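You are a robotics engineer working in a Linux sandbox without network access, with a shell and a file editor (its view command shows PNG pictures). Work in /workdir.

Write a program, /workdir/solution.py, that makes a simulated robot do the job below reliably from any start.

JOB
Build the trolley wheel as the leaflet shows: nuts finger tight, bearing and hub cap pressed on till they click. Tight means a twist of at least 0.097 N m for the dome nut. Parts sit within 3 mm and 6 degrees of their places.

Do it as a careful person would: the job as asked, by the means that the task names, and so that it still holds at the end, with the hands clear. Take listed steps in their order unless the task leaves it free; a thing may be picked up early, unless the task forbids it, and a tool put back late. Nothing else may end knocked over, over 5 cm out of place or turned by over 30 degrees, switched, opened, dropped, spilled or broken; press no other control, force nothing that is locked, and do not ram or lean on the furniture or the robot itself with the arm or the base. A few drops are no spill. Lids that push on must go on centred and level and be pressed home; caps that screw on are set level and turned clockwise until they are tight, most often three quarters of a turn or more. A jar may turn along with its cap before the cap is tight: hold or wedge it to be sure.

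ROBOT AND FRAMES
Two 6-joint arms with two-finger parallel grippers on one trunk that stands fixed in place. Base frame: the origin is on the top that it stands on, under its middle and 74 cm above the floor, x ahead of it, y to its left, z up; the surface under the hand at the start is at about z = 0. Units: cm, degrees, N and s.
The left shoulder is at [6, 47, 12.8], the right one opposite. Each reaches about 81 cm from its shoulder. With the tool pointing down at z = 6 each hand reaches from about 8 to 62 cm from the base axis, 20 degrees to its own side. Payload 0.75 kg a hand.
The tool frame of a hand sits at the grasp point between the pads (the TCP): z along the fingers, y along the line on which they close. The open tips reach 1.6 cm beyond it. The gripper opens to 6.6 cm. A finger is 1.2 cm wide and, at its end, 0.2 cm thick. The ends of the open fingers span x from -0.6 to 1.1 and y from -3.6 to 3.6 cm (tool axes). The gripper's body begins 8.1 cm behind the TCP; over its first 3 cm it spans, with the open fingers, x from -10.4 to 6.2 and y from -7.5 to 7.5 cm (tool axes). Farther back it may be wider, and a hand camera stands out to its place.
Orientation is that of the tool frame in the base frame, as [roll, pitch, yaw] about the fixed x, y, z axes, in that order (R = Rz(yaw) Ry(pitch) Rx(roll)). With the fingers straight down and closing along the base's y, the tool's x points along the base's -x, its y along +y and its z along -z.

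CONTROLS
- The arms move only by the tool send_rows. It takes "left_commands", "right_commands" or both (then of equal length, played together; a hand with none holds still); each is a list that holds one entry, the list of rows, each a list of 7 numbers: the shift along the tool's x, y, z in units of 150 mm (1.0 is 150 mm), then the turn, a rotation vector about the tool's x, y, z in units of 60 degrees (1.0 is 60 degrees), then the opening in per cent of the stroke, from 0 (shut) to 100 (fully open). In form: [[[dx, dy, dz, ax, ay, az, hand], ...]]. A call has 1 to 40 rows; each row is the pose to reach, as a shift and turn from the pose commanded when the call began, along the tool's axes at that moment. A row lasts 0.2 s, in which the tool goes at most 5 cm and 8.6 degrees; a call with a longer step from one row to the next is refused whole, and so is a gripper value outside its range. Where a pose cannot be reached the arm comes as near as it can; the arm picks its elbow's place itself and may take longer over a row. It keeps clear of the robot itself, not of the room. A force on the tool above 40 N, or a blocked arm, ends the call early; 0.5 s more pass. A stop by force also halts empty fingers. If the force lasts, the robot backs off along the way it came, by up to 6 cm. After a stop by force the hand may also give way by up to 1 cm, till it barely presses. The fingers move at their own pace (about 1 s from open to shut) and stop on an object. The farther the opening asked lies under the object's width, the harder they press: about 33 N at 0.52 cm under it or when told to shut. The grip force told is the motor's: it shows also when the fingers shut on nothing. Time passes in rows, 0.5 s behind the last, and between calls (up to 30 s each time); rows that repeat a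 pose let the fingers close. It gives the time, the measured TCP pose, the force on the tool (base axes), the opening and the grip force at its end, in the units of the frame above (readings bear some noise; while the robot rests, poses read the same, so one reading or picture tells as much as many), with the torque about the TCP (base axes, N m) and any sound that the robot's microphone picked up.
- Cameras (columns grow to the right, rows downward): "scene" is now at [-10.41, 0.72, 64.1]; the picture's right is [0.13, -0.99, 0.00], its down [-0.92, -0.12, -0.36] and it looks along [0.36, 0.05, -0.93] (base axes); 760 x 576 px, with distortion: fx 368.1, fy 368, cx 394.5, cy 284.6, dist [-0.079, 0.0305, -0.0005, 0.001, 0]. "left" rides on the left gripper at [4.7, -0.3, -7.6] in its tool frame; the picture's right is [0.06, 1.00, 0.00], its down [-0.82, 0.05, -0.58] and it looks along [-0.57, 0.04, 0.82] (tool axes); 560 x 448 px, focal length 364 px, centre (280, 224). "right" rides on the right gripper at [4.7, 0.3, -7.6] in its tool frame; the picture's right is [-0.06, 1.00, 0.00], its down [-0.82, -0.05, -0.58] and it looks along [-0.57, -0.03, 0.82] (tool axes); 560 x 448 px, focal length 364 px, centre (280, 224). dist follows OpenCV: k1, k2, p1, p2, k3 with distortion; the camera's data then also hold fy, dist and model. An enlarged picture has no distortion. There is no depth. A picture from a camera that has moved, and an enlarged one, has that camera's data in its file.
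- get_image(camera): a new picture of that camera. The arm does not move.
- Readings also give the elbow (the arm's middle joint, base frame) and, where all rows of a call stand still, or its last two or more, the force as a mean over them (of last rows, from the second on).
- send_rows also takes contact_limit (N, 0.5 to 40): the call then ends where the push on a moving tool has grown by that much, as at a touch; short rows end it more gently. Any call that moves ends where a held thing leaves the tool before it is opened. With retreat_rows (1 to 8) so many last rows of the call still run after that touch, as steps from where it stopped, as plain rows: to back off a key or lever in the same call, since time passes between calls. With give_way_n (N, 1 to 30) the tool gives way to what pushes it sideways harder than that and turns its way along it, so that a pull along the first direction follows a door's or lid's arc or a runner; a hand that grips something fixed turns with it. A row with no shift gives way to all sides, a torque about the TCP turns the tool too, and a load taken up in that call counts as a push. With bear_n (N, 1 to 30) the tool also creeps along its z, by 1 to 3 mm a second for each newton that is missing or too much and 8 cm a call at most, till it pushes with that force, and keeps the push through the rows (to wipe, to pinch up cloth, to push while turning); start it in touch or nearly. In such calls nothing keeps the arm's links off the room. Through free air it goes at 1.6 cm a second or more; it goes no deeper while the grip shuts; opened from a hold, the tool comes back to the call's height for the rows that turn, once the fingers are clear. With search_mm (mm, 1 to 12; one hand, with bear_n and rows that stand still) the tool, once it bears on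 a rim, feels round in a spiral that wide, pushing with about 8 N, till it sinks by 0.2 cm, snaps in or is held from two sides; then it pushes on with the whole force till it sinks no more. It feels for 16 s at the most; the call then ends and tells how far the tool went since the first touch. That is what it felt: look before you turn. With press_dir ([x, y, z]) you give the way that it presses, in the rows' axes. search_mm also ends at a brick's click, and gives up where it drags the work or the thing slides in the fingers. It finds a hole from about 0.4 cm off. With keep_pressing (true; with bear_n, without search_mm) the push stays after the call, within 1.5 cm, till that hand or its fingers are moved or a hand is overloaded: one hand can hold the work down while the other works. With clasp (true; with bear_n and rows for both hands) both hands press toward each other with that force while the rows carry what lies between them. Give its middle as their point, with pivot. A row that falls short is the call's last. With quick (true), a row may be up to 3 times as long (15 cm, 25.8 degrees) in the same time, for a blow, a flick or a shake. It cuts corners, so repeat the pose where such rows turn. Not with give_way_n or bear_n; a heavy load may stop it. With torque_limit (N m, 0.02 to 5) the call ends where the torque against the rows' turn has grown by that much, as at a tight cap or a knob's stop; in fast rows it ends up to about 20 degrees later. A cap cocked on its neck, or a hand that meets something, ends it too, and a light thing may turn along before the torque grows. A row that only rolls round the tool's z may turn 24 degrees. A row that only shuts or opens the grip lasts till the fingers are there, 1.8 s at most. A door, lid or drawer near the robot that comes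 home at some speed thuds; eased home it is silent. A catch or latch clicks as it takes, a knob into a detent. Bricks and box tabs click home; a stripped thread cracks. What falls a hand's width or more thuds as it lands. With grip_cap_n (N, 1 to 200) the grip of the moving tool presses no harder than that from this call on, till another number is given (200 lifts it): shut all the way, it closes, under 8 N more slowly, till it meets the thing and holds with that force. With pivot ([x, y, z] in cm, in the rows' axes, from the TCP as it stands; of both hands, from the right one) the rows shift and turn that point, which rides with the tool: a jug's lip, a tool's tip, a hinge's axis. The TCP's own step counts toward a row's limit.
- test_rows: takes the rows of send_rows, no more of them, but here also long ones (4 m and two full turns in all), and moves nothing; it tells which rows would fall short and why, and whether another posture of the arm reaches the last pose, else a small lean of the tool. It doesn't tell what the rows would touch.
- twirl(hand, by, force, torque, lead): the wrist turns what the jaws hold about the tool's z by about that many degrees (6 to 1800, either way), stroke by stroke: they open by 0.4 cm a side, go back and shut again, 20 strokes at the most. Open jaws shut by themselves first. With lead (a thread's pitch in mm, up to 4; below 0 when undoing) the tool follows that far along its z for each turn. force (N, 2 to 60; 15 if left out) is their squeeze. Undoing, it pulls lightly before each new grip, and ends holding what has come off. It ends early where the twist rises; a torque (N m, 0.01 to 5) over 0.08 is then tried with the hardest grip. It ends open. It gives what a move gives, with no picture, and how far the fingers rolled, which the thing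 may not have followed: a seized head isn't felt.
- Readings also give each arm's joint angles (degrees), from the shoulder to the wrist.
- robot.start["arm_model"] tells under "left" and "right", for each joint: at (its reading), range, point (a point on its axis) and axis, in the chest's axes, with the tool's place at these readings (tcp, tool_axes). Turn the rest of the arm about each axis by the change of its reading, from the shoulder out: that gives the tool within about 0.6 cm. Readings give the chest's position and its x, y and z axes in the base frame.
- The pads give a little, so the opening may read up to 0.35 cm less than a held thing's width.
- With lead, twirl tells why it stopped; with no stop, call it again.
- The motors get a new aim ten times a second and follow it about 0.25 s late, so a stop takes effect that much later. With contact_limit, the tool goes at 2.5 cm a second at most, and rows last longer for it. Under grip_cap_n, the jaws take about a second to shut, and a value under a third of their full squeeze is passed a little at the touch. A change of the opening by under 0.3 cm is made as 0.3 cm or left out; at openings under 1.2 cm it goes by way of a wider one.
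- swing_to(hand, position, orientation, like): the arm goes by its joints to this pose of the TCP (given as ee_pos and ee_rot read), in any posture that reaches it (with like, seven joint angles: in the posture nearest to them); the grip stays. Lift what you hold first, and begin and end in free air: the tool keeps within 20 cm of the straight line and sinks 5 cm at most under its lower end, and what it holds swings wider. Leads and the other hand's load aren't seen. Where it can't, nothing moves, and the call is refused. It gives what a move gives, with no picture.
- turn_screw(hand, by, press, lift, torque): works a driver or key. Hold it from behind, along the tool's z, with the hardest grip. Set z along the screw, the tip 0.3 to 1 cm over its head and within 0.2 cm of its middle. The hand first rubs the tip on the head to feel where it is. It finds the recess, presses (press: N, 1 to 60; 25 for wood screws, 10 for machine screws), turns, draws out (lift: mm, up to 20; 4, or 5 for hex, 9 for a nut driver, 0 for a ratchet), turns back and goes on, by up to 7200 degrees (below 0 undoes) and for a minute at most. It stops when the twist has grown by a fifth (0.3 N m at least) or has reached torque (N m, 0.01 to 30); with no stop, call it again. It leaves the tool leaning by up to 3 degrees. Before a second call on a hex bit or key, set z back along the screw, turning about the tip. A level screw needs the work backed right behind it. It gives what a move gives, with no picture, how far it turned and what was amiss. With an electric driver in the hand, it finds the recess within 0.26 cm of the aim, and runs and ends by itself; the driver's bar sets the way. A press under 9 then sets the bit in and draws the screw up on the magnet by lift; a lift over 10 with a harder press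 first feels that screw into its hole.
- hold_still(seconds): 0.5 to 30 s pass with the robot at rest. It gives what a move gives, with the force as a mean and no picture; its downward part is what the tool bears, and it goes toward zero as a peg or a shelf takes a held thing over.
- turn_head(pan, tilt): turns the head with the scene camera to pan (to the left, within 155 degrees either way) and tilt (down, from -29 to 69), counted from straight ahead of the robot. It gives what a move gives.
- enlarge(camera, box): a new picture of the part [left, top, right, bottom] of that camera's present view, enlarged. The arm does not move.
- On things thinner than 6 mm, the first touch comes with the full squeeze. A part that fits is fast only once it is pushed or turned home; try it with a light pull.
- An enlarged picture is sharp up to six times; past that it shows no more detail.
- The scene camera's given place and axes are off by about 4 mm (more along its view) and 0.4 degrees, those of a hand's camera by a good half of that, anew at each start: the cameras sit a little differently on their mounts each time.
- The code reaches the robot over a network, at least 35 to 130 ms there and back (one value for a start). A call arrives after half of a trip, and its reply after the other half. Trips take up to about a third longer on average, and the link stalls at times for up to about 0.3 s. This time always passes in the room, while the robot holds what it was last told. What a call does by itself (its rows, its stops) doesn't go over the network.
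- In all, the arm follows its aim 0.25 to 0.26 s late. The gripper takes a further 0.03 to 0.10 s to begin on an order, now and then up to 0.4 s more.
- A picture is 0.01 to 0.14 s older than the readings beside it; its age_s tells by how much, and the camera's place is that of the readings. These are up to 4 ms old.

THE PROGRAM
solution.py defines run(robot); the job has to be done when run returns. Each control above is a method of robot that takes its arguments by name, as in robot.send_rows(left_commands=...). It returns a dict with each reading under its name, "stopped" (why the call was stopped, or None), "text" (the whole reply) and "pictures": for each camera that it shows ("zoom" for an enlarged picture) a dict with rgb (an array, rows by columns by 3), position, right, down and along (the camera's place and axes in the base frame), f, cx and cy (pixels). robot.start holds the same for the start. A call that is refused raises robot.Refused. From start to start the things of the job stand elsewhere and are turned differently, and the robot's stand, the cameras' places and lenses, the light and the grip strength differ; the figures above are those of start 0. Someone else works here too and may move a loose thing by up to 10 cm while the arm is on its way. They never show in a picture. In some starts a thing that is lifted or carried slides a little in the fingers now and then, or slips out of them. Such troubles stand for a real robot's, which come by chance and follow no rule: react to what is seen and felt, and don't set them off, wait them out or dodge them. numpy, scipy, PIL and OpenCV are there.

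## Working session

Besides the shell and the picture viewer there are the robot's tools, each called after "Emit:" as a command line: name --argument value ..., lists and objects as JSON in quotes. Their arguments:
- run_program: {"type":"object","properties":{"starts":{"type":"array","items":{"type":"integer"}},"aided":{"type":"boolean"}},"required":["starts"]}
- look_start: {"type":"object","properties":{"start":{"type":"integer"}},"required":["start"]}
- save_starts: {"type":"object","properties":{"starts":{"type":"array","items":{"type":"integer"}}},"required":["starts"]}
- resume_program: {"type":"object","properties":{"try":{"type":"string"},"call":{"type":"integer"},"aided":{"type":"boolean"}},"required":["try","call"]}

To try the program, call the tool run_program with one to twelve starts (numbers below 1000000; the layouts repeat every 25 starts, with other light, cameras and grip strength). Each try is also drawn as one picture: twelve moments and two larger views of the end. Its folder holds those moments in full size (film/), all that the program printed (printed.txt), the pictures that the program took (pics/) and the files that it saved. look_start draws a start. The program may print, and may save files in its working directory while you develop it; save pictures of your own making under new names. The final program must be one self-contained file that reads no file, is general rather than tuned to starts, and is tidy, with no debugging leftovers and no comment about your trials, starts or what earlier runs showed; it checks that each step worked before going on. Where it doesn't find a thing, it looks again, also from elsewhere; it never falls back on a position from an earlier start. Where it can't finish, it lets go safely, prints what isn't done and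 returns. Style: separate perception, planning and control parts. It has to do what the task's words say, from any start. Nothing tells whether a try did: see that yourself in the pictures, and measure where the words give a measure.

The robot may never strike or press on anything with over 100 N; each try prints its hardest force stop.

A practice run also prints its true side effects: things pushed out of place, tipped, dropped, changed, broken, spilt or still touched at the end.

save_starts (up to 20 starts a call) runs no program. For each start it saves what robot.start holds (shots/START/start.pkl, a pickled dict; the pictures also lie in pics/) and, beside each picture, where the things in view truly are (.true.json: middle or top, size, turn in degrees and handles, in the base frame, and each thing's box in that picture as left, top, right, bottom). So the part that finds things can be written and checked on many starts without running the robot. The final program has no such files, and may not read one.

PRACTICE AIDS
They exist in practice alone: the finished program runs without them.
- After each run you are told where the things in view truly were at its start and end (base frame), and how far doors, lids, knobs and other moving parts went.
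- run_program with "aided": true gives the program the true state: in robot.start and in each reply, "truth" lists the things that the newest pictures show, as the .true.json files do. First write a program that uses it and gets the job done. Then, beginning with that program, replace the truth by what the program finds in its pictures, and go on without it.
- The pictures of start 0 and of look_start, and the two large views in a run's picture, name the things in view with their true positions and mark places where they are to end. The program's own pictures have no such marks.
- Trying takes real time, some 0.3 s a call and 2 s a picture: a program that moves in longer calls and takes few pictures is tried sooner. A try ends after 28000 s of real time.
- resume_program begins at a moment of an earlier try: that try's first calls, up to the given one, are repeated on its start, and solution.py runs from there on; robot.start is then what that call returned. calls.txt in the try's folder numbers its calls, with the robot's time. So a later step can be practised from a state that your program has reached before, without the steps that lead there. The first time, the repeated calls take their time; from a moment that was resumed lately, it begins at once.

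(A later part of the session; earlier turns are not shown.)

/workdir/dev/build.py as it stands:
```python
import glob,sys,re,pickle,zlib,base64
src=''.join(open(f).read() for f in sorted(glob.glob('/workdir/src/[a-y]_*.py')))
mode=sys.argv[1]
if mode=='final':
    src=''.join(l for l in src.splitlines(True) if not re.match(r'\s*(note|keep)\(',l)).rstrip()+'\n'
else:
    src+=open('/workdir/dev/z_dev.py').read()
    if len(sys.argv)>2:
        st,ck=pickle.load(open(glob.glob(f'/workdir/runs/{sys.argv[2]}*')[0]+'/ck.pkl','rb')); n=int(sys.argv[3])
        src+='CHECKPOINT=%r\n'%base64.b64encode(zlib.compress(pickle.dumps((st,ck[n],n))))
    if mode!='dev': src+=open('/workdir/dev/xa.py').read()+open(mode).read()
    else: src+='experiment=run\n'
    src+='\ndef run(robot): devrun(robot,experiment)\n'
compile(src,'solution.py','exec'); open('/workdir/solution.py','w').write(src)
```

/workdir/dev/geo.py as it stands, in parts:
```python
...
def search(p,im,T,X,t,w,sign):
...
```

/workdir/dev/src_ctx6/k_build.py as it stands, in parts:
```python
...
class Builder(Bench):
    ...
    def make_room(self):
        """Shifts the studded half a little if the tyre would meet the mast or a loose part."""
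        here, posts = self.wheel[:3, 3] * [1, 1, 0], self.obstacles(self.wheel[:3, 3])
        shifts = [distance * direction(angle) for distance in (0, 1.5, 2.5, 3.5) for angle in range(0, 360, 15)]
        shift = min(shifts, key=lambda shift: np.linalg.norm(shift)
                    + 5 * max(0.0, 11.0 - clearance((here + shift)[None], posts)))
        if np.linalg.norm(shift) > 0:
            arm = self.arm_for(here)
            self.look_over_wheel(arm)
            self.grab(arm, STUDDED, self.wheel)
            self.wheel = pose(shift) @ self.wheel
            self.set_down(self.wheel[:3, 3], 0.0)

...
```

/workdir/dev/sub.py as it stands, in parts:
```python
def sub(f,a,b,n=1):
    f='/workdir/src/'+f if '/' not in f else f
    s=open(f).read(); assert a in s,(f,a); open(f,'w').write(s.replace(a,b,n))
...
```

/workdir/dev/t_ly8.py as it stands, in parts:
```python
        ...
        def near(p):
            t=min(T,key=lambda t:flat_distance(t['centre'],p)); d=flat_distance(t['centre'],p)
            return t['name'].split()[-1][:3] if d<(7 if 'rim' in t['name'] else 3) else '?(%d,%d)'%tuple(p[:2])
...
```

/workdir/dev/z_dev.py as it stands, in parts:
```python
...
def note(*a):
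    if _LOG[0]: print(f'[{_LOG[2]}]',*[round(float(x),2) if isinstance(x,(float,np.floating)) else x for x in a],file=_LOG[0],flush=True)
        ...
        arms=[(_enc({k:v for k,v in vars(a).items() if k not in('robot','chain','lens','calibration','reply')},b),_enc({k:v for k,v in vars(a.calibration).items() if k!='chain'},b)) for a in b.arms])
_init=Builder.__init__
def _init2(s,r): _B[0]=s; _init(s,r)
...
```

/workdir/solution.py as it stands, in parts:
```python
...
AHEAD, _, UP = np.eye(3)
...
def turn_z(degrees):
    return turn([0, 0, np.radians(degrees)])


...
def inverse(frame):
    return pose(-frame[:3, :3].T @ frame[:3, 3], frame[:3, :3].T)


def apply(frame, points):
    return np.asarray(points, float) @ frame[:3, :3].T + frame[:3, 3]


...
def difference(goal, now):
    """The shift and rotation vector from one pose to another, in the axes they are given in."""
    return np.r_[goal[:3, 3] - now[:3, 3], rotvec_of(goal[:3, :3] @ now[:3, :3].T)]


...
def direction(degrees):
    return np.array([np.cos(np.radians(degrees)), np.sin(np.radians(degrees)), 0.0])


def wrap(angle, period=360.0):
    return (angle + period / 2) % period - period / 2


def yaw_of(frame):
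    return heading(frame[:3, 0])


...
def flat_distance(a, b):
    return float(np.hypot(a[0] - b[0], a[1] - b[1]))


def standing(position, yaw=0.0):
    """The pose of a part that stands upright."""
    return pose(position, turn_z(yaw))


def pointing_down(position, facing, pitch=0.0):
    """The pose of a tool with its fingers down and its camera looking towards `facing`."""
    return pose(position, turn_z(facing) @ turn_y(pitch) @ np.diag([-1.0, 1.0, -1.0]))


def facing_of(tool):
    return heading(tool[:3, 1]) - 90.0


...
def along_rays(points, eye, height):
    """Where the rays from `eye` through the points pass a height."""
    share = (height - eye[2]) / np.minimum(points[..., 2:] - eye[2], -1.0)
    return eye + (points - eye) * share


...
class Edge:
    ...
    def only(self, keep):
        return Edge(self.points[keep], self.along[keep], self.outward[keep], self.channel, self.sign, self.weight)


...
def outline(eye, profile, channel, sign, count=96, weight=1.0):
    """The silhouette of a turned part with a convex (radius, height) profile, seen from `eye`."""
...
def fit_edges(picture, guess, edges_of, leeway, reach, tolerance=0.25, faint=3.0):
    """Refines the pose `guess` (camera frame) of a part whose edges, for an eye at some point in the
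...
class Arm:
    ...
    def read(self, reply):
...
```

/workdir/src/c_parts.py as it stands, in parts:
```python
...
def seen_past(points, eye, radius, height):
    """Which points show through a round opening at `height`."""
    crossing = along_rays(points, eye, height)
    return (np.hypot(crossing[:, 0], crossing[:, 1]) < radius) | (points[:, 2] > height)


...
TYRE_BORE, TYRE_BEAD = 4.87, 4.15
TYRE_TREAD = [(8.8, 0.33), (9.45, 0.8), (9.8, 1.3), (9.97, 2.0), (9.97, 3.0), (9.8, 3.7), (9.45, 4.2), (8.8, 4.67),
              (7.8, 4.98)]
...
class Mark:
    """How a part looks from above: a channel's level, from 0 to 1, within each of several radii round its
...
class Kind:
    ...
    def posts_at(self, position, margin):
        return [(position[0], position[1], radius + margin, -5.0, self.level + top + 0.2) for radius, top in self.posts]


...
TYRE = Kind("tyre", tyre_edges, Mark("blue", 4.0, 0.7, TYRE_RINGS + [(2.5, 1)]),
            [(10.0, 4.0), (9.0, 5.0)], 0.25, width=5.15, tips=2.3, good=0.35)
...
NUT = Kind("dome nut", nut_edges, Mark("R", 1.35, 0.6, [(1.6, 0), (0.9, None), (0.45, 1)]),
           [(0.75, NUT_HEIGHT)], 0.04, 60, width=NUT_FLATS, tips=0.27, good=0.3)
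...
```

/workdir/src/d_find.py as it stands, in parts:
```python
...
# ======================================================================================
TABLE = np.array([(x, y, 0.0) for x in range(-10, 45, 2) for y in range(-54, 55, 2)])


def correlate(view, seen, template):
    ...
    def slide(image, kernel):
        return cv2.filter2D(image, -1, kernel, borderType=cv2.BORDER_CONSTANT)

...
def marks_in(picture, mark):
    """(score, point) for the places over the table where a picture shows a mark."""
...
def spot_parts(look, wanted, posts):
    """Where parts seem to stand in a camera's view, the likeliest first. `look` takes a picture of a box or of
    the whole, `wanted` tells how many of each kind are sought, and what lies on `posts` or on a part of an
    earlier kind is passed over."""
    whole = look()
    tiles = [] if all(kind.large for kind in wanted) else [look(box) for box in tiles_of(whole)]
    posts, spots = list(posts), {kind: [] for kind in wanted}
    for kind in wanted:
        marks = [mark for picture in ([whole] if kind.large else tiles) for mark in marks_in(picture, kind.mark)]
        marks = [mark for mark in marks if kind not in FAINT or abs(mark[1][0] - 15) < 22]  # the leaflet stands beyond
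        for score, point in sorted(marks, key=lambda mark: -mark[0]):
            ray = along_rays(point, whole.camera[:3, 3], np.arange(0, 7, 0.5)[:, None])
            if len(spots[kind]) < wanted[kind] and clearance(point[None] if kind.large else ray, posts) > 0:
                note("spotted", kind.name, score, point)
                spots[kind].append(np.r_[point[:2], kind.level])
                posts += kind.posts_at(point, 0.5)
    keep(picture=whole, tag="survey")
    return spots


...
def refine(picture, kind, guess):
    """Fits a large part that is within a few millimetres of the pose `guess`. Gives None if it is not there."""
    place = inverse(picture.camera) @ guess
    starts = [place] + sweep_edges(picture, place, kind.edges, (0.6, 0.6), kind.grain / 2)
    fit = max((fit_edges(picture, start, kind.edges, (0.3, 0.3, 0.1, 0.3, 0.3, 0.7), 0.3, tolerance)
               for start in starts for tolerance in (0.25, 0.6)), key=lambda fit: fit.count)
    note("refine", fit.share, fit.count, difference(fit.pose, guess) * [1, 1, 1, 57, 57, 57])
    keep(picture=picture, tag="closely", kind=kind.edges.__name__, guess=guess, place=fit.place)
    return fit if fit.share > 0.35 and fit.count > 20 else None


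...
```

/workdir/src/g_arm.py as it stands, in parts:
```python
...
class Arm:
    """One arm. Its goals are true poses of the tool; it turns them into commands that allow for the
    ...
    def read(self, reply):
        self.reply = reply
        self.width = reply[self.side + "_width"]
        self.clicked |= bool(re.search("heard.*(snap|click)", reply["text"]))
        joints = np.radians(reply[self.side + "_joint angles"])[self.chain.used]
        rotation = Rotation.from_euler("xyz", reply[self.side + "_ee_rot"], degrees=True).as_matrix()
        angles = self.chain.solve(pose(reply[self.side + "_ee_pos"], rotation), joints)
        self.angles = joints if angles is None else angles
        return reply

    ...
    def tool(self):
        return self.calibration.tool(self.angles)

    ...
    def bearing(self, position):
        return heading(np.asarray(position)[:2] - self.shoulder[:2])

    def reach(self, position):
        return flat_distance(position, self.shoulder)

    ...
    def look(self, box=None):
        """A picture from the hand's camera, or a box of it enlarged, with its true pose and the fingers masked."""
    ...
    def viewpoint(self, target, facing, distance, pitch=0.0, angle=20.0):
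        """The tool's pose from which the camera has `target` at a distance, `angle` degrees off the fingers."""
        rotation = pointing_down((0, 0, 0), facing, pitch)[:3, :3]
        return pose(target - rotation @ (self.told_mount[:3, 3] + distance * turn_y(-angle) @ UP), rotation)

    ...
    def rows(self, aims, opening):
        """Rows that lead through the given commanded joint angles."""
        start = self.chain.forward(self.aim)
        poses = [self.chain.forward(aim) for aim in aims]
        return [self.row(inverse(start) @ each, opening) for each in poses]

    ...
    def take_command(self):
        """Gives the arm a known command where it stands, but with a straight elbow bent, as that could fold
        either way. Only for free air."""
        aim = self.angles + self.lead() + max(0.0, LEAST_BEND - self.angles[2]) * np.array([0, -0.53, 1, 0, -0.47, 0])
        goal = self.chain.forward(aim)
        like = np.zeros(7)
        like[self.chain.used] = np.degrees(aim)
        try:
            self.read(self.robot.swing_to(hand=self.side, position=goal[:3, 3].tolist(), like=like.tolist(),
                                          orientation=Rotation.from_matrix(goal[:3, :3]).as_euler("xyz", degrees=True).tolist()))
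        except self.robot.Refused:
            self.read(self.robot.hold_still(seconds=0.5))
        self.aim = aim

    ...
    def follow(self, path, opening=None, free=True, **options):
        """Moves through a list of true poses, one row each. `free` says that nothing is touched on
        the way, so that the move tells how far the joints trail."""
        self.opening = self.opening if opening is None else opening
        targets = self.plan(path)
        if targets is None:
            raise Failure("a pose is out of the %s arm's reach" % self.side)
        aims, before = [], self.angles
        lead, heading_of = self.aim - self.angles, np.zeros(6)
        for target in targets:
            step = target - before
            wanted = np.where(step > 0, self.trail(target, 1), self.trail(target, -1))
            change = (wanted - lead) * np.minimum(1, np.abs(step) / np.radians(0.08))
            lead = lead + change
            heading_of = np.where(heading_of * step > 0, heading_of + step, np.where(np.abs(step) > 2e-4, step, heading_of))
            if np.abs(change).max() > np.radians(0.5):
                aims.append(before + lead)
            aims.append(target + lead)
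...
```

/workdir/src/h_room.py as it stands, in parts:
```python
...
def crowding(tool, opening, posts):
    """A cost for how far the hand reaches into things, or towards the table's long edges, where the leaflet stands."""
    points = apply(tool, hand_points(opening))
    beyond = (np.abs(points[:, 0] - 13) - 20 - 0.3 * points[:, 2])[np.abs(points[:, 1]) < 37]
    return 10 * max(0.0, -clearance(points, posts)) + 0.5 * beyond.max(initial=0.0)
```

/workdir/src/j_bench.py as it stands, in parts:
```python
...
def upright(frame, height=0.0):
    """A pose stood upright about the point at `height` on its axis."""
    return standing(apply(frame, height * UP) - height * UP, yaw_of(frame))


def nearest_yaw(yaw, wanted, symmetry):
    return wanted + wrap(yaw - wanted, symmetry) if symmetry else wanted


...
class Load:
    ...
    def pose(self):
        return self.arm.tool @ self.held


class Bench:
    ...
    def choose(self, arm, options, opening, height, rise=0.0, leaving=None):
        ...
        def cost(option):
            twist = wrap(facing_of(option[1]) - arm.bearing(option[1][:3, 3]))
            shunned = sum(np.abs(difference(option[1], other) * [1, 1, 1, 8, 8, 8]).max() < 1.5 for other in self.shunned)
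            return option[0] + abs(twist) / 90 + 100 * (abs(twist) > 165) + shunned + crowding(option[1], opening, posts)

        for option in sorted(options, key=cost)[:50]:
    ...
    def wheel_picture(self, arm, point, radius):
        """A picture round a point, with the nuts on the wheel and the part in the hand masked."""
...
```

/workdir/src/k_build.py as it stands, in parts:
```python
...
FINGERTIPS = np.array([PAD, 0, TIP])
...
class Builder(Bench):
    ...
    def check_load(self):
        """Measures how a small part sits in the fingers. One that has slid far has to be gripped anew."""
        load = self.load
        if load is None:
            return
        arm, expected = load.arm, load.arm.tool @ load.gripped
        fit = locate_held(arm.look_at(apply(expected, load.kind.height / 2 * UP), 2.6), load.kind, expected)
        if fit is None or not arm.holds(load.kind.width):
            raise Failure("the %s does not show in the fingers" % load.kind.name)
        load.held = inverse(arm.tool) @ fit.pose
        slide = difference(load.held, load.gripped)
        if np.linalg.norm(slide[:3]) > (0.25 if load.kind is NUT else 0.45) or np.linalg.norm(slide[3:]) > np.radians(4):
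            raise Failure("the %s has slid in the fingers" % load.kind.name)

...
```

```bash
cd /workdir && grep -H FAILURE runs/037_*/notes.txt | cut -c6-120; python3 dev/build.py final && wc -l solution.py && cat > dev/lint.py <<'E'
import ast,re,collections,builtins
s=open('/workdir/solution.py').read(); t=ast.parse(s)
loads=collections.Counter(n.id for n in ast.walk(t) if isinstance(n,ast.Name) and isinstance(n.ctx,ast.Load))
attrs=collections.Counter(n.attr for n in ast.walk(t) if isinstance(n,ast.Attribute) and isinstance(n.ctx,ast.Load))
stores={n.id for n in ast.walk(t) if isinstance(n,ast.Name) and not isinstance(n.ctx,ast.Load)}|{n.name for n in ast.walk(t) if isinstance(n,(ast.FunctionDef,ast.ClassDef,ast.ExceptHandler))}|{n.arg for n in ast.walk(t) if isinstance(n,ast.arg)}|{'np','cv2','re','Rotation'}
print('undefined',[n for n in loads if n not in stores and not hasattr(builtins,n)])
for n in ast.walk(t):
    if isinstance(n,(ast.FunctionDef,ast.ClassDef)) and not loads[n.name] and not attrs[n.name] and n.name not in('run','__init__'): print('unused def',n.name)
    if isinstance(n,ast.Attribute) and isinstance(n.ctx,ast.Store) and not attrs[n.attr]: print('unused attr',n.attr)
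    if isinstance(n,ast.FunctionDef):
        L={x.id for x in ast.walk(n) if isinstance(x,ast.Name) and isinstance(x.ctx,ast.Load)}
        for x in ast.walk(n):
            v=x.id if isinstance(x,ast.Name) and isinstance(x.ctx,ast.Store) else x.arg if isinstance(x,ast.arg) else None
            if v and v not in L and v not in('_','self','eye'): print('unused',n.name,v)
for n in t.body:
    if isinstance(n,ast.Assign):
        for x in ast.walk(n.targets[0]):
            if isinstance(x,ast.Name) and not loads[x.id] and x.id!='_': print('unused const',x.id)
for i,l in enumerate(s.split('\n'),1):
    if len(l)>120: print(i,len(l),l.strip()[:150])
print([l for l in s.split('\n') if re.search(r'truth|note\(|keep\(|open\(|true_',l)])
E
python3 dev/lint.py
```

```text
037_start230/notes.txt:[81] FAILURE the left arm was stopped: stopped in row 8 (left hand): the held thing left the
2024 solution.py
undefined []
unused spot_parts score
unused attr reply
416 121 return [far.only(wall_seen), near.only(~wall_seen), bottom.only(seen_past(bottom.points, eye, TYRE_BORE, TYRE_BEAD)),
562 122 LYING_TUBE = Kind("lying spacer tube", lying_tube_edges, Mark("steel", 1.1, 0.72, [(1.4, 0), (0.9, None), (0.5, 1)], 3.8),
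610 121 x, y = np.meshgrid(*(np.arange(low - 3, high + 3, mark.step) for low, high in zip(area.min(0)[:2], area.max(0)[:2])))
662 125 fits += [fit_edges(picture, rough, kind.edges, leeway, 2.5 * kind.grain, tolerance) for tolerance in (0.25, 0.6)]
1021 129 orientation=Rotation.from_matrix(goal[:3, :3]).as_euler("xyz", degrees=True).tolist()))
1052 124 heading_of = np.where(heading_of * step > 0, heading_of + step, np.where(np.abs(step) > 2e-4, step, heading_of))
1083 121 reply = self.robot.test_rows(**{self.side + "_commands": [self.rows([targets[k] for k in picked], opening)]})
1158 125 return pose(np.r_[anchor[:2, 3], self.tool[2, 3]], turn_z(facing_of(self.tool) - facing_of(anchor)) @ anchor[:3, :3])
1188 122 MAST_POSTS = [(0, 0, 6.0, 0, 5.0), (0, 0, 4.7, 0, 10.0)] + [(2 - 0.3 * z, 0, 3.8, z - 3, z + 3) for z in range(12, 45, 5)]
1295 123 things = [(kind, spot) for kind, spots in self.spots.items() for spot in spots] + [(self.stage, self.wheel[:3, 3])]
1306 122 shunned = sum(np.abs(difference(option[1], other) * [1, 1, 1, 8, 8, 8]).max() < 1.5 for other in self.shunned)
1307 121 return option[0] + abs(twist) / 90 + 100 * (abs(twist) > 165) + shunned + crowding(option[1], opening, posts)
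1352 121 for kind, spots in spot_parts(look, wanted, self.fixtures + self.stage.posts_at(self.wheel[:3, 3], 0.0)).items():
1376 131 picture = self.wheel_picture(arm, apply(guess, kind.height / 2 * UP), min(kind.radius, 10 if kind is TYRE else 6) + spread)
1392 122 seen[:3, 3] = along_rays(apply(seen, kind.height * UP), camera[:3, 3], level + kind.height) - kind.height * UP
1399 134 for _, point in sorted(marks_in(arm.look(), self.stage.mark), key=lambda mark: flat_distance(mark[1], self.wheel[:3, 3])):
1406 126 self.wheel = standing(upright(seen, self.stage.mark.height)[:3, 3], nearest_yaw(yaw_of(seen), yaw_of(self.wheel), 90))
1408 128 self.moved |= flat_distance(self.wheel[:3, 3], before[:3, 3]) > 4 or abs(wrap(yaw_of(self.wheel) - yaw_of(before))) > 15
1419 124 for spot in sorted(spot_parts(look, {self.stage: 2}, self.fixtures)[self.stage], key=lambda spot: abs(spot[1])):
1480 123 ways += [(4 + abs(pitch) / 30, yaw_of(part) + across, pitch) for across in (-90, 90) for pitch in (0, -15, 15)]
1512 126 self.spots[kind.stood_up] = [spot for spot in self.spots[kind.stood_up] if flat_distance(spot, part[:3, 3]) > 1.5]
1544 123 """Picks up a part with the hand upright. One that lies, or is in a cramped place, is first stood at a free one."""
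1637 123 """Shifts the studded half a little if the tyre would meet the mast or a loose part, or lie too far from an arm."""
1645 126 shift = min((distance * direction(angle) for distance in (0, 1.5, 2.5, 3.5) for angle in range(0, 360, 15)), key=cost)
1657 126 views = [((38 - distance) / 4 + (pitch + 20) / 20, eye.viewpoint(target, eye.bearing(target), distance, pitch, angle))
1669 133 options = [(0, standing(goal + 2 * UP, yaw_of(self.wheel) + offset + yaw) @ inverse(load.held)) for yaw in range(0, 360, 90)]
1695 125 options = [(0, pointing_down(point, arm.bearing(point) + twist) @ pose(-FINGERTIPS)) for twist in range(-90, 91, 30)]
1763 121 if np.linalg.norm(slide[:3]) > (0.25 if load.kind is NUT else 0.45) or np.linalg.norm(slide[3:]) > np.radians(4):
1838 123 path = [arm.tool @ pose(rotation=turn_z(angle - arm.rolled)) for angle in np.linspace(arm.rolled, end, 30)]
1886 124 """Sets a nut on a stud. Gives the arm, the tool's pose on the stud's axis and how far the nut turns down freely."""
['    def in_the_open(self, position):', '        places = [self.in_the_open(end[:3, 3]) for end in ends]', '            place = self.in_the_open(place)']
```

```bash
cd /workdir && cp -r src dev/src_ctx8 && cat > /tmp/ed.py <<'E'
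import sys; sys.path.insert(0,'dev')
from sub import *
sub('c_parts.py','''    return [far.only(wall_seen), near.only(~wall_seen), bottom.only(seen_past(bottom.points, eye, TYRE_BORE, TYRE_BEAD)),
            outline(eye, TYRE_TREAD, "blue", 1, 144)]''','''    return [far.only(wall_seen), near.only(~wall_seen),
            bottom.only(seen_past(bottom.points, eye, TYRE_BORE, TYRE_BEAD)), outline(eye, TYRE_TREAD, "blue", 1, 144)]''')
sub('c_parts.py','''lying_tube_edges, Mark("steel", 1.1, 0.72, [(1.4, 0), (0.9, None), (0.5, 1)], 3.8),
''','''lying_tube_edges,
                  Mark("steel", 1.1, 0.72, [(1.4, 0), (0.9, None), (0.5, 1)], length=3.8),
''')
sub('d_find.py','''    x, y = np.meshgrid(*(np.arange(low - 3, high + 3, mark.step) for low, high in zip(area.min(0)[:2], area.max(0)[:2])))
''','''    x, y = np.meshgrid(*(np.arange(area[:, axis].min() - 3, area[:, axis].max() + 3, mark.step) for axis in (0, 1)))
''')
sub('d_find.py','for score, point in sorted(marks','for _, point in sorted(marks')
sub('d_find.py','note("spotted", kind.name, score, point)','note("spotted", kind.name, _, point)')
sub('d_find.py','''            fits += [fit_edges(picture, rough, kind.edges, leeway, 2.5 * kind.grain, tolerance) for tolerance in (0.25, 0.6)]
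''','''            fits += [fit_edges(picture, rough, kind.edges, leeway, 2.5 * kind.grain, each) for each in TOLERANCES]
''')
sub('d_find.py','for start in starts for tolerance in (0.25, 0.6))','for start in starts for tolerance in TOLERANCES)')
sub('d_find.py','for tolerance in (0.25, 0.6)]','for tolerance in TOLERANCES]')
sub('d_find.py','''for y in range(-54, 55, 2)])
''','''for y in range(-54, 55, 2)])
TOLERANCES = (0.25, 0.6)  # a strict and a lenient edge fit are both tried
''')
sub('g_arm.py','''        self.reply = reply
''','')
sub('/workdir/dev/z_dev.py','_init=Builder.__init__','''_read=Arm.read
def _read2(s,r): s.reply=r; return _read(s,r)
Arm.read=_read2
_init=Builder.__init__''')
sub('g_arm.py','''        like = np.zeros(7)
''','''        orientation = Rotation.from_matrix(goal[:3, :3]).as_euler("xyz", degrees=True)
        like = np.zeros(7)
''')
sub('g_arm.py','''position=goal[:3, 3].tolist(), like=like.tolist(),
                                          orientation=Rotation.from_matrix(goal[:3, :3]).as_euler("xyz", degrees=True).tolist()))''','''position=goal[:3, 3].tolist(),
                                          orientation=orientation.tolist(), like=like.tolist()))''')
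sub('g_arm.py','''            heading_of = np.where(heading_of * step > 0, heading_of + step, np.where(np.abs(step) > 2e-4, step, heading_of))
''','''            last_run = np.where(last_run * step > 0, last_run + step, np.where(np.abs(step) > 2e-4, step, last_run))
''')
sub('g_arm.py','lead, heading_of = self.aim - self.angles, np.zeros(6)\n','lead = self.aim - self.angles\n        last_run = np.zeros(6)  # how far each joint has turned since it last reversed\n')
sub('g_arm.py','heading_of','last_run',9)
sub('g_arm.py','''        try:
            reply = self.robot.test_rows(**{self.side + "_commands": [self.rows([targets[k] for k in picked], opening)]})
''','''        rows = self.rows([targets[k] for k in picked], opening)
        try:
            reply = self.robot.test_rows(**{self.side + "_commands": [rows]})
''')
sub('g_arm.py','''        return pose(np.r_[anchor[:2, 3], self.tool[2, 3]], turn_z(facing_of(self.tool) - facing_of(anchor)) @ anchor[:3, :3])
''','''        roll = turn_z(facing_of(self.tool) - facing_of(anchor))
        return pose(np.r_[anchor[:2, 3], self.tool[2, 3]], roll @ anchor[:3, :3])
''')
sub('h_room.py','''MAST_POSTS = [(0, 0, 6.0, 0, 5.0), (0, 0, 4.7, 0, 10.0)] + [(2 - 0.3 * z, 0, 3.8, z - 3, z + 3) for z in range(12, 45, 5)]
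BASE_POSTS = [(10.5, 0, 2.0), (6.5, 0, 15.0)]
BLOCK_POSTS = [(4.2, 1.8), (1.3, 3.2)]
''','''# Upright cylinders round the robot's mast (x, y, radius, bottom, top), an arm's base (radius, bottom, top)
# and the block that the spacer tube stands on (radius, top).
MAST_POSTS = [(0, 0, 6.0, 0, 5.0), (0, 0, 4.7, 0, 10.0),
              *((2 - 0.3 * z, 0, 3.8, z - 3, z + 3) for z in range(12, 45, 5))]
BASE_POSTS = [(10.5, 0, 2.0), (6.5, 0, 15.0)]
BLOCK_POSTS = [(4.2, 1.8), (1.3, 3.2)]
''')
sub('j_bench.py','''        things = [(kind, spot) for kind, spots in self.spots.items() for spot in spots] + [(self.stage, self.wheel[:3, 3])]
''','''        things = [(kind, spot) for kind, spots in self.spots.items() for spot in spots]
        things.append((self.stage, self.wheel[:3, 3]))
''')
sub('j_bench.py','''            twist = wrap(facing_of(option[1]) - arm.bearing(option[1][:3, 3]))
            shunned = sum(np.abs(difference(option[1], other) * [1, 1, 1, 8, 8, 8]).max() < 1.5 for other in self.shunned)
            return option[0] + abs(twist) / 90 + 100 * (abs(twist) > 165) + shunned + crowding(option[1], opening, posts)
''','''            own_cost, tool = option[:2]
            twist = abs(wrap(facing_of(tool) - arm.bearing(tool[:3, 3])))
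            failed = sum(np.abs(difference(tool, other) * [1, 1, 1, 8, 8, 8]).max() < 1.5 for other in self.shunned)
            return own_cost + twist / 90 + 100 * (twist > 165) + failed + crowding(tool, opening, posts)
''')
sub('j_bench.py','''        for kind, spots in spot_parts(look, wanted, self.fixtures + self.stage.posts_at(self.wheel[:3, 3], 0.0)).items():
''','''        posts = self.fixtures + self.stage.posts_at(self.wheel[:3, 3], 0.0)
        for kind, spots in spot_parts(look, wanted, posts).items():
''')
sub('j_bench.py','''        picture = self.wheel_picture(arm, apply(guess, kind.height / 2 * UP), min(kind.radius, 10 if kind is TYRE else 6) + spread)
''','''        radius = kind.radius if kind is TYRE else min(kind.radius, 6)
        picture = self.wheel_picture(arm, apply(guess, kind.height / 2 * UP), radius + spread)
''')
sub('j_bench.py','''            seen[:3, 3] = along_rays(apply(seen, kind.height * UP), camera[:3, 3], level + kind.height) - kind.height * UP
''','''            top = along_rays(apply(seen, kind.height * UP), camera[:3, 3], level + kind.height)
            seen[:3, 3] = top - kind.height * UP
''')
sub('j_bench.py','''            for _, point in sorted(marks_in(arm.look(), self.stage.mark), key=lambda mark: flat_distance(mark[1], self.wheel[:3, 3])):
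''','''            points = [point for _, point in marks_in(arm.look(), self.stage.mark)]
            for point in sorted(points, key=lambda point: flat_distance(point, before[:3, 3])):
''')
sub('j_bench.py','''        self.wheel = standing(upright(seen, self.stage.mark.height)[:3, 3], nearest_yaw(yaw_of(seen), yaw_of(self.wheel), 90))
        self.witness = arm
        self.moved |= flat_distance(self.wheel[:3, 3], before[:3, 3]) > 4 or abs(wrap(yaw_of(self.wheel) - yaw_of(before))) > 15
''','''        place, yaw = upright(seen, self.stage.mark.height)[:3, 3], nearest_yaw(yaw_of(seen), yaw_of(before), 90)
        self.wheel, self.witness = standing(place, yaw), arm
        self.moved |= flat_distance(place, before[:3, 3]) > 4 or abs(yaw - yaw_of(before)) > 15
''')
sub('j_bench.py','''            for spot in sorted(spot_parts(look, {self.stage: 2}, self.fixtures)[self.stage], key=lambda spot: abs(spot[1])):
''','''            spots = spot_parts(look, {self.stage: 2}, self.fixtures)[self.stage]
            for spot in sorted(spots, key=lambda spot: abs(spot[1])):
''')
sub('j_bench.py','''            ways += [(4 + abs(pitch) / 30, yaw_of(part) + across, pitch) for across in (-90, 90) for pitch in (0, -15, 15)]
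''','''            ways += [(4 + abs(pitch) / 30, facing + 90, pitch) for facing in facings for pitch in (0, -15, 15)]
''')
sub('j_bench.py','''            self.spots[kind.stood_up] = [spot for spot in self.spots[kind.stood_up] if flat_distance(spot, part[:3, 3]) > 1.5]
''','''            spots = self.spots[kind.stood_up]
            spots[:] = [spot for spot in spots if flat_distance(spot, part[:3, 3]) > 1.5]
''')
sub('j_bench.py','"""Picks up a part with the hand upright. One that lies, or is in a cramped place, is first stood at a free one."""','"""Picks up a part with the hand upright. One that lies or is hemmed in is first stood at a free place."""')
sub('k_build.py','"""Shifts the studded half a little if the tyre would meet the mast or a loose part, or lie too far from an arm."""','"""Shifts the studded half a little if the tyre would meet the mast or a loose part, or be out of reach."""')
sub('k_build.py','''        shift = min((distance * direction(angle) for distance in (0, 1.5, 2.5, 3.5) for angle in range(0, 360, 15)), key=cost)
''','''        shifts = [distance * direction(angle) for distance in (0, 1.5, 2.5, 3.5) for angle in range(0, 360, 15)]
        shift = min(shifts, key=cost)
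''')
sub('k_build.py','''        views = [((38 - distance) / 4 + (pitch + 20) / 20, eye.viewpoint(target, eye.bearing(target), distance, pitch, angle))
''','''        facing = eye.bearing(target)
        views = [((38 - distance) / 4 + (pitch + 20) / 20, eye.viewpoint(target, facing, distance, pitch, angle))
''')
sub('k_build.py','''        options = [(0, standing(goal + 2 * UP, yaw_of(self.wheel) + offset + yaw) @ inverse(load.held)) for yaw in range(0, 360, 90)]
''','''        yaws = yaw_of(self.wheel) + offset + np.arange(0, 360, 90)
        options = [(0, standing(goal + 2 * UP, yaw) @ inverse(load.held)) for yaw in yaws]
''')
sub('k_build.py','''        options = [(0, pointing_down(point, arm.bearing(point) + twist) @ pose(-FINGERTIPS)) for twist in range(-90, 91, 30)]
''','''        facings = arm.bearing(point) + np.arange(-90, 91, 30)
        options = [(0, pointing_down(point, facing) @ pose(-FINGERTIPS)) for facing in facings]
''')
sub('k_build.py','''        slide = difference(load.held, load.gripped)
        if np.linalg.norm(slide[:3]) > (0.25 if load.kind is NUT else 0.45) or np.linalg.norm(slide[3:]) > np.radians(4):
''','''        slide, allowed = difference(load.held, load.gripped), 0.25 if load.kind is NUT else 0.45
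        if np.linalg.norm(slide[:3]) > allowed or np.linalg.norm(slide[3:]) > np.radians(4):
''')
sub('k_build.py','''[arm.tool @ pose(rotation=turn_z(angle - arm.rolled)) for angle in np.linspace(arm.rolled, end, 30)]''','''[arm.tool @ pose(rotation=turn_z(angle)) for angle in np.linspace(0, end - arm.rolled, 30)]''')
sub('k_build.py','''"""Sets a nut on a stud. Gives the arm, the tool's pose on the stud's axis and how far the nut turns down freely."""''','''"""Sets a nut on a stud. Gives the arm, the tool's pose on the stud's axis and the nut's way to go."""''')
E
python3 /tmp/ed.py && python3 dev/build.py final && python3 dev/lint.py && sed -n 1,12p solution.py
```

```text
undefined []
['    def in_the_open(self, position):', '        places = [self.in_the_open(end[:3, 3]) for end in ends]', '            place = self.in_the_open(place)']
"""Builds the trolley wheel: tyre, outer rim half, four dome nuts, spacer tube, bearing, hub cap.

Lengths are in cm. A pose is a 4 x 4 matrix. The file has four parts: geometry, perception,
control and planning.
"""
import re

import cv2
import numpy as np
from scipy.spatial.transform import Rotation

# ======================================================================================
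```

Emit:
run_program --starts '[200,232]' --aided true

```text
start 200: the program ran to its end; ended at 1369 s after 986 calls; force stops 0; side effects: none; picture: runs/038_start200/film.png
truly, at the start (base frame, cm): studded rim half middle [14.0, -4.4, 3.0], turned -72.0 degrees; trolley tyre middle [15.8, 26.0, 2.5], turned -75.0 degrees; outer rim half middle [26.3, -23.2, 2.0], turned -21.0 degrees; spacer tube middle [20.7, -36.3, 3.4], turned -108.0 degrees; dome nut middle [3.8, -25.2, 0.9], turned -83.0 degrees; peg block middle [20.7, -36.3, 1.2], turned -108.0 degrees
truly, at the end (base frame, cm): studded rim half middle [16.0, -6.6, 3.0], turned -69.0 degrees; trolley tyre middle [15.9, -6.6, 2.6], turned -49.0 degrees; outer rim half middle [16.0, -6.5, 4.6], turned 22.0 degrees; spacer tube middle [16.0, -6.6, 3.3], turned -86.0 degrees; dome nut middle [14.5, -3.0, 6.1], turned 100.0 degrees; dome nut middle [17.4, -10.2, 6.1], turned 23.0 degrees; dome nut middle [12.3, -8.0, 6.1], turned 136.0 degrees; dome nut middle [19.6, -5.2, 6.1], turned -26.0 degrees; wheel bearing middle [16.0, -6.5, 6.2], turned -120.0 degrees; hub cap middle [16.0, -6.5, 6.2], turned -119.0 degrees; peg block middle [20.7, -36.3, 1.2], turned -108.0 degrees
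The wheel is built.

start 232: the program ran to its end; ended at 1146 s after 815 calls; force stops 0; side effects: none; picture: runs/038_start232/film.png
truly, at the start (base frame, cm): studded rim half middle [18.9, 0.5, 3.0], turned -46.0 degrees; trolley tyre middle [17.3, 24.8, 2.5], turned -79.0 degrees; outer rim half middle [25.4, -20.1, 2.0], turned -40.0 degrees; spacer tube middle [28.1, -35.0, 3.4], turned -98.0 degrees; dome nut middle [7.5, -22.0, 0.9], turned -66.0 degrees; dome nut middle [10.8, -11.7, 0.9], turned -82.0 degrees; dome nut middle [14.4, -24.3, 0.9], turned -91.0 degrees; dome nut middle [0.0, -23.6, 0.9], turned -66.0 degrees; wheel bearing middle [12.1, -17.1, 0.4], turned -72.0 degrees; hub cap middle [4.6, -28.7, 0.7], turned -104.0 degrees; peg block middle [28.1, -35.0, 1.2], turned -98.0 degrees; leaflet middle [43.5, 11.7, 13.3], turned -82.0 degrees
truly, at the end (base frame, cm): studded rim half middle [18.8, 0.0, 3.0], turned -46.0 degrees; trolley tyre middle [18.8, 0.0, 2.6], turned -129.0 degrees; outer rim half middle [18.8, 0.0, 4.6], turned -46.0 degrees; spacer tube middle [18.9, 0.0, 3.3], turned -54.0 degrees; dome nut middle [21.6, 2.7, 6.1], turned 76.0 degrees; dome nut middle [16.0, -2.7, 6.1], turned 120.0 degrees; dome nut middle [21.5, -2.8, 6.1], turned 15.0 degrees; dome nut middle [16.1, 2.8, 6.1], turned 49.0 degrees; wheel bearing middle [18.8, 0.0, 6.2], turned -128.0 degrees; hub cap middle [18.8, 0.0, 6.2], turned -108.0 degrees; peg block middle [28.1, -35.1, 1.2], turned -98.0 degrees; leaflet middle [43.5, 11.7, 13.3], turned -82.0 degrees
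The wheel is built.
```

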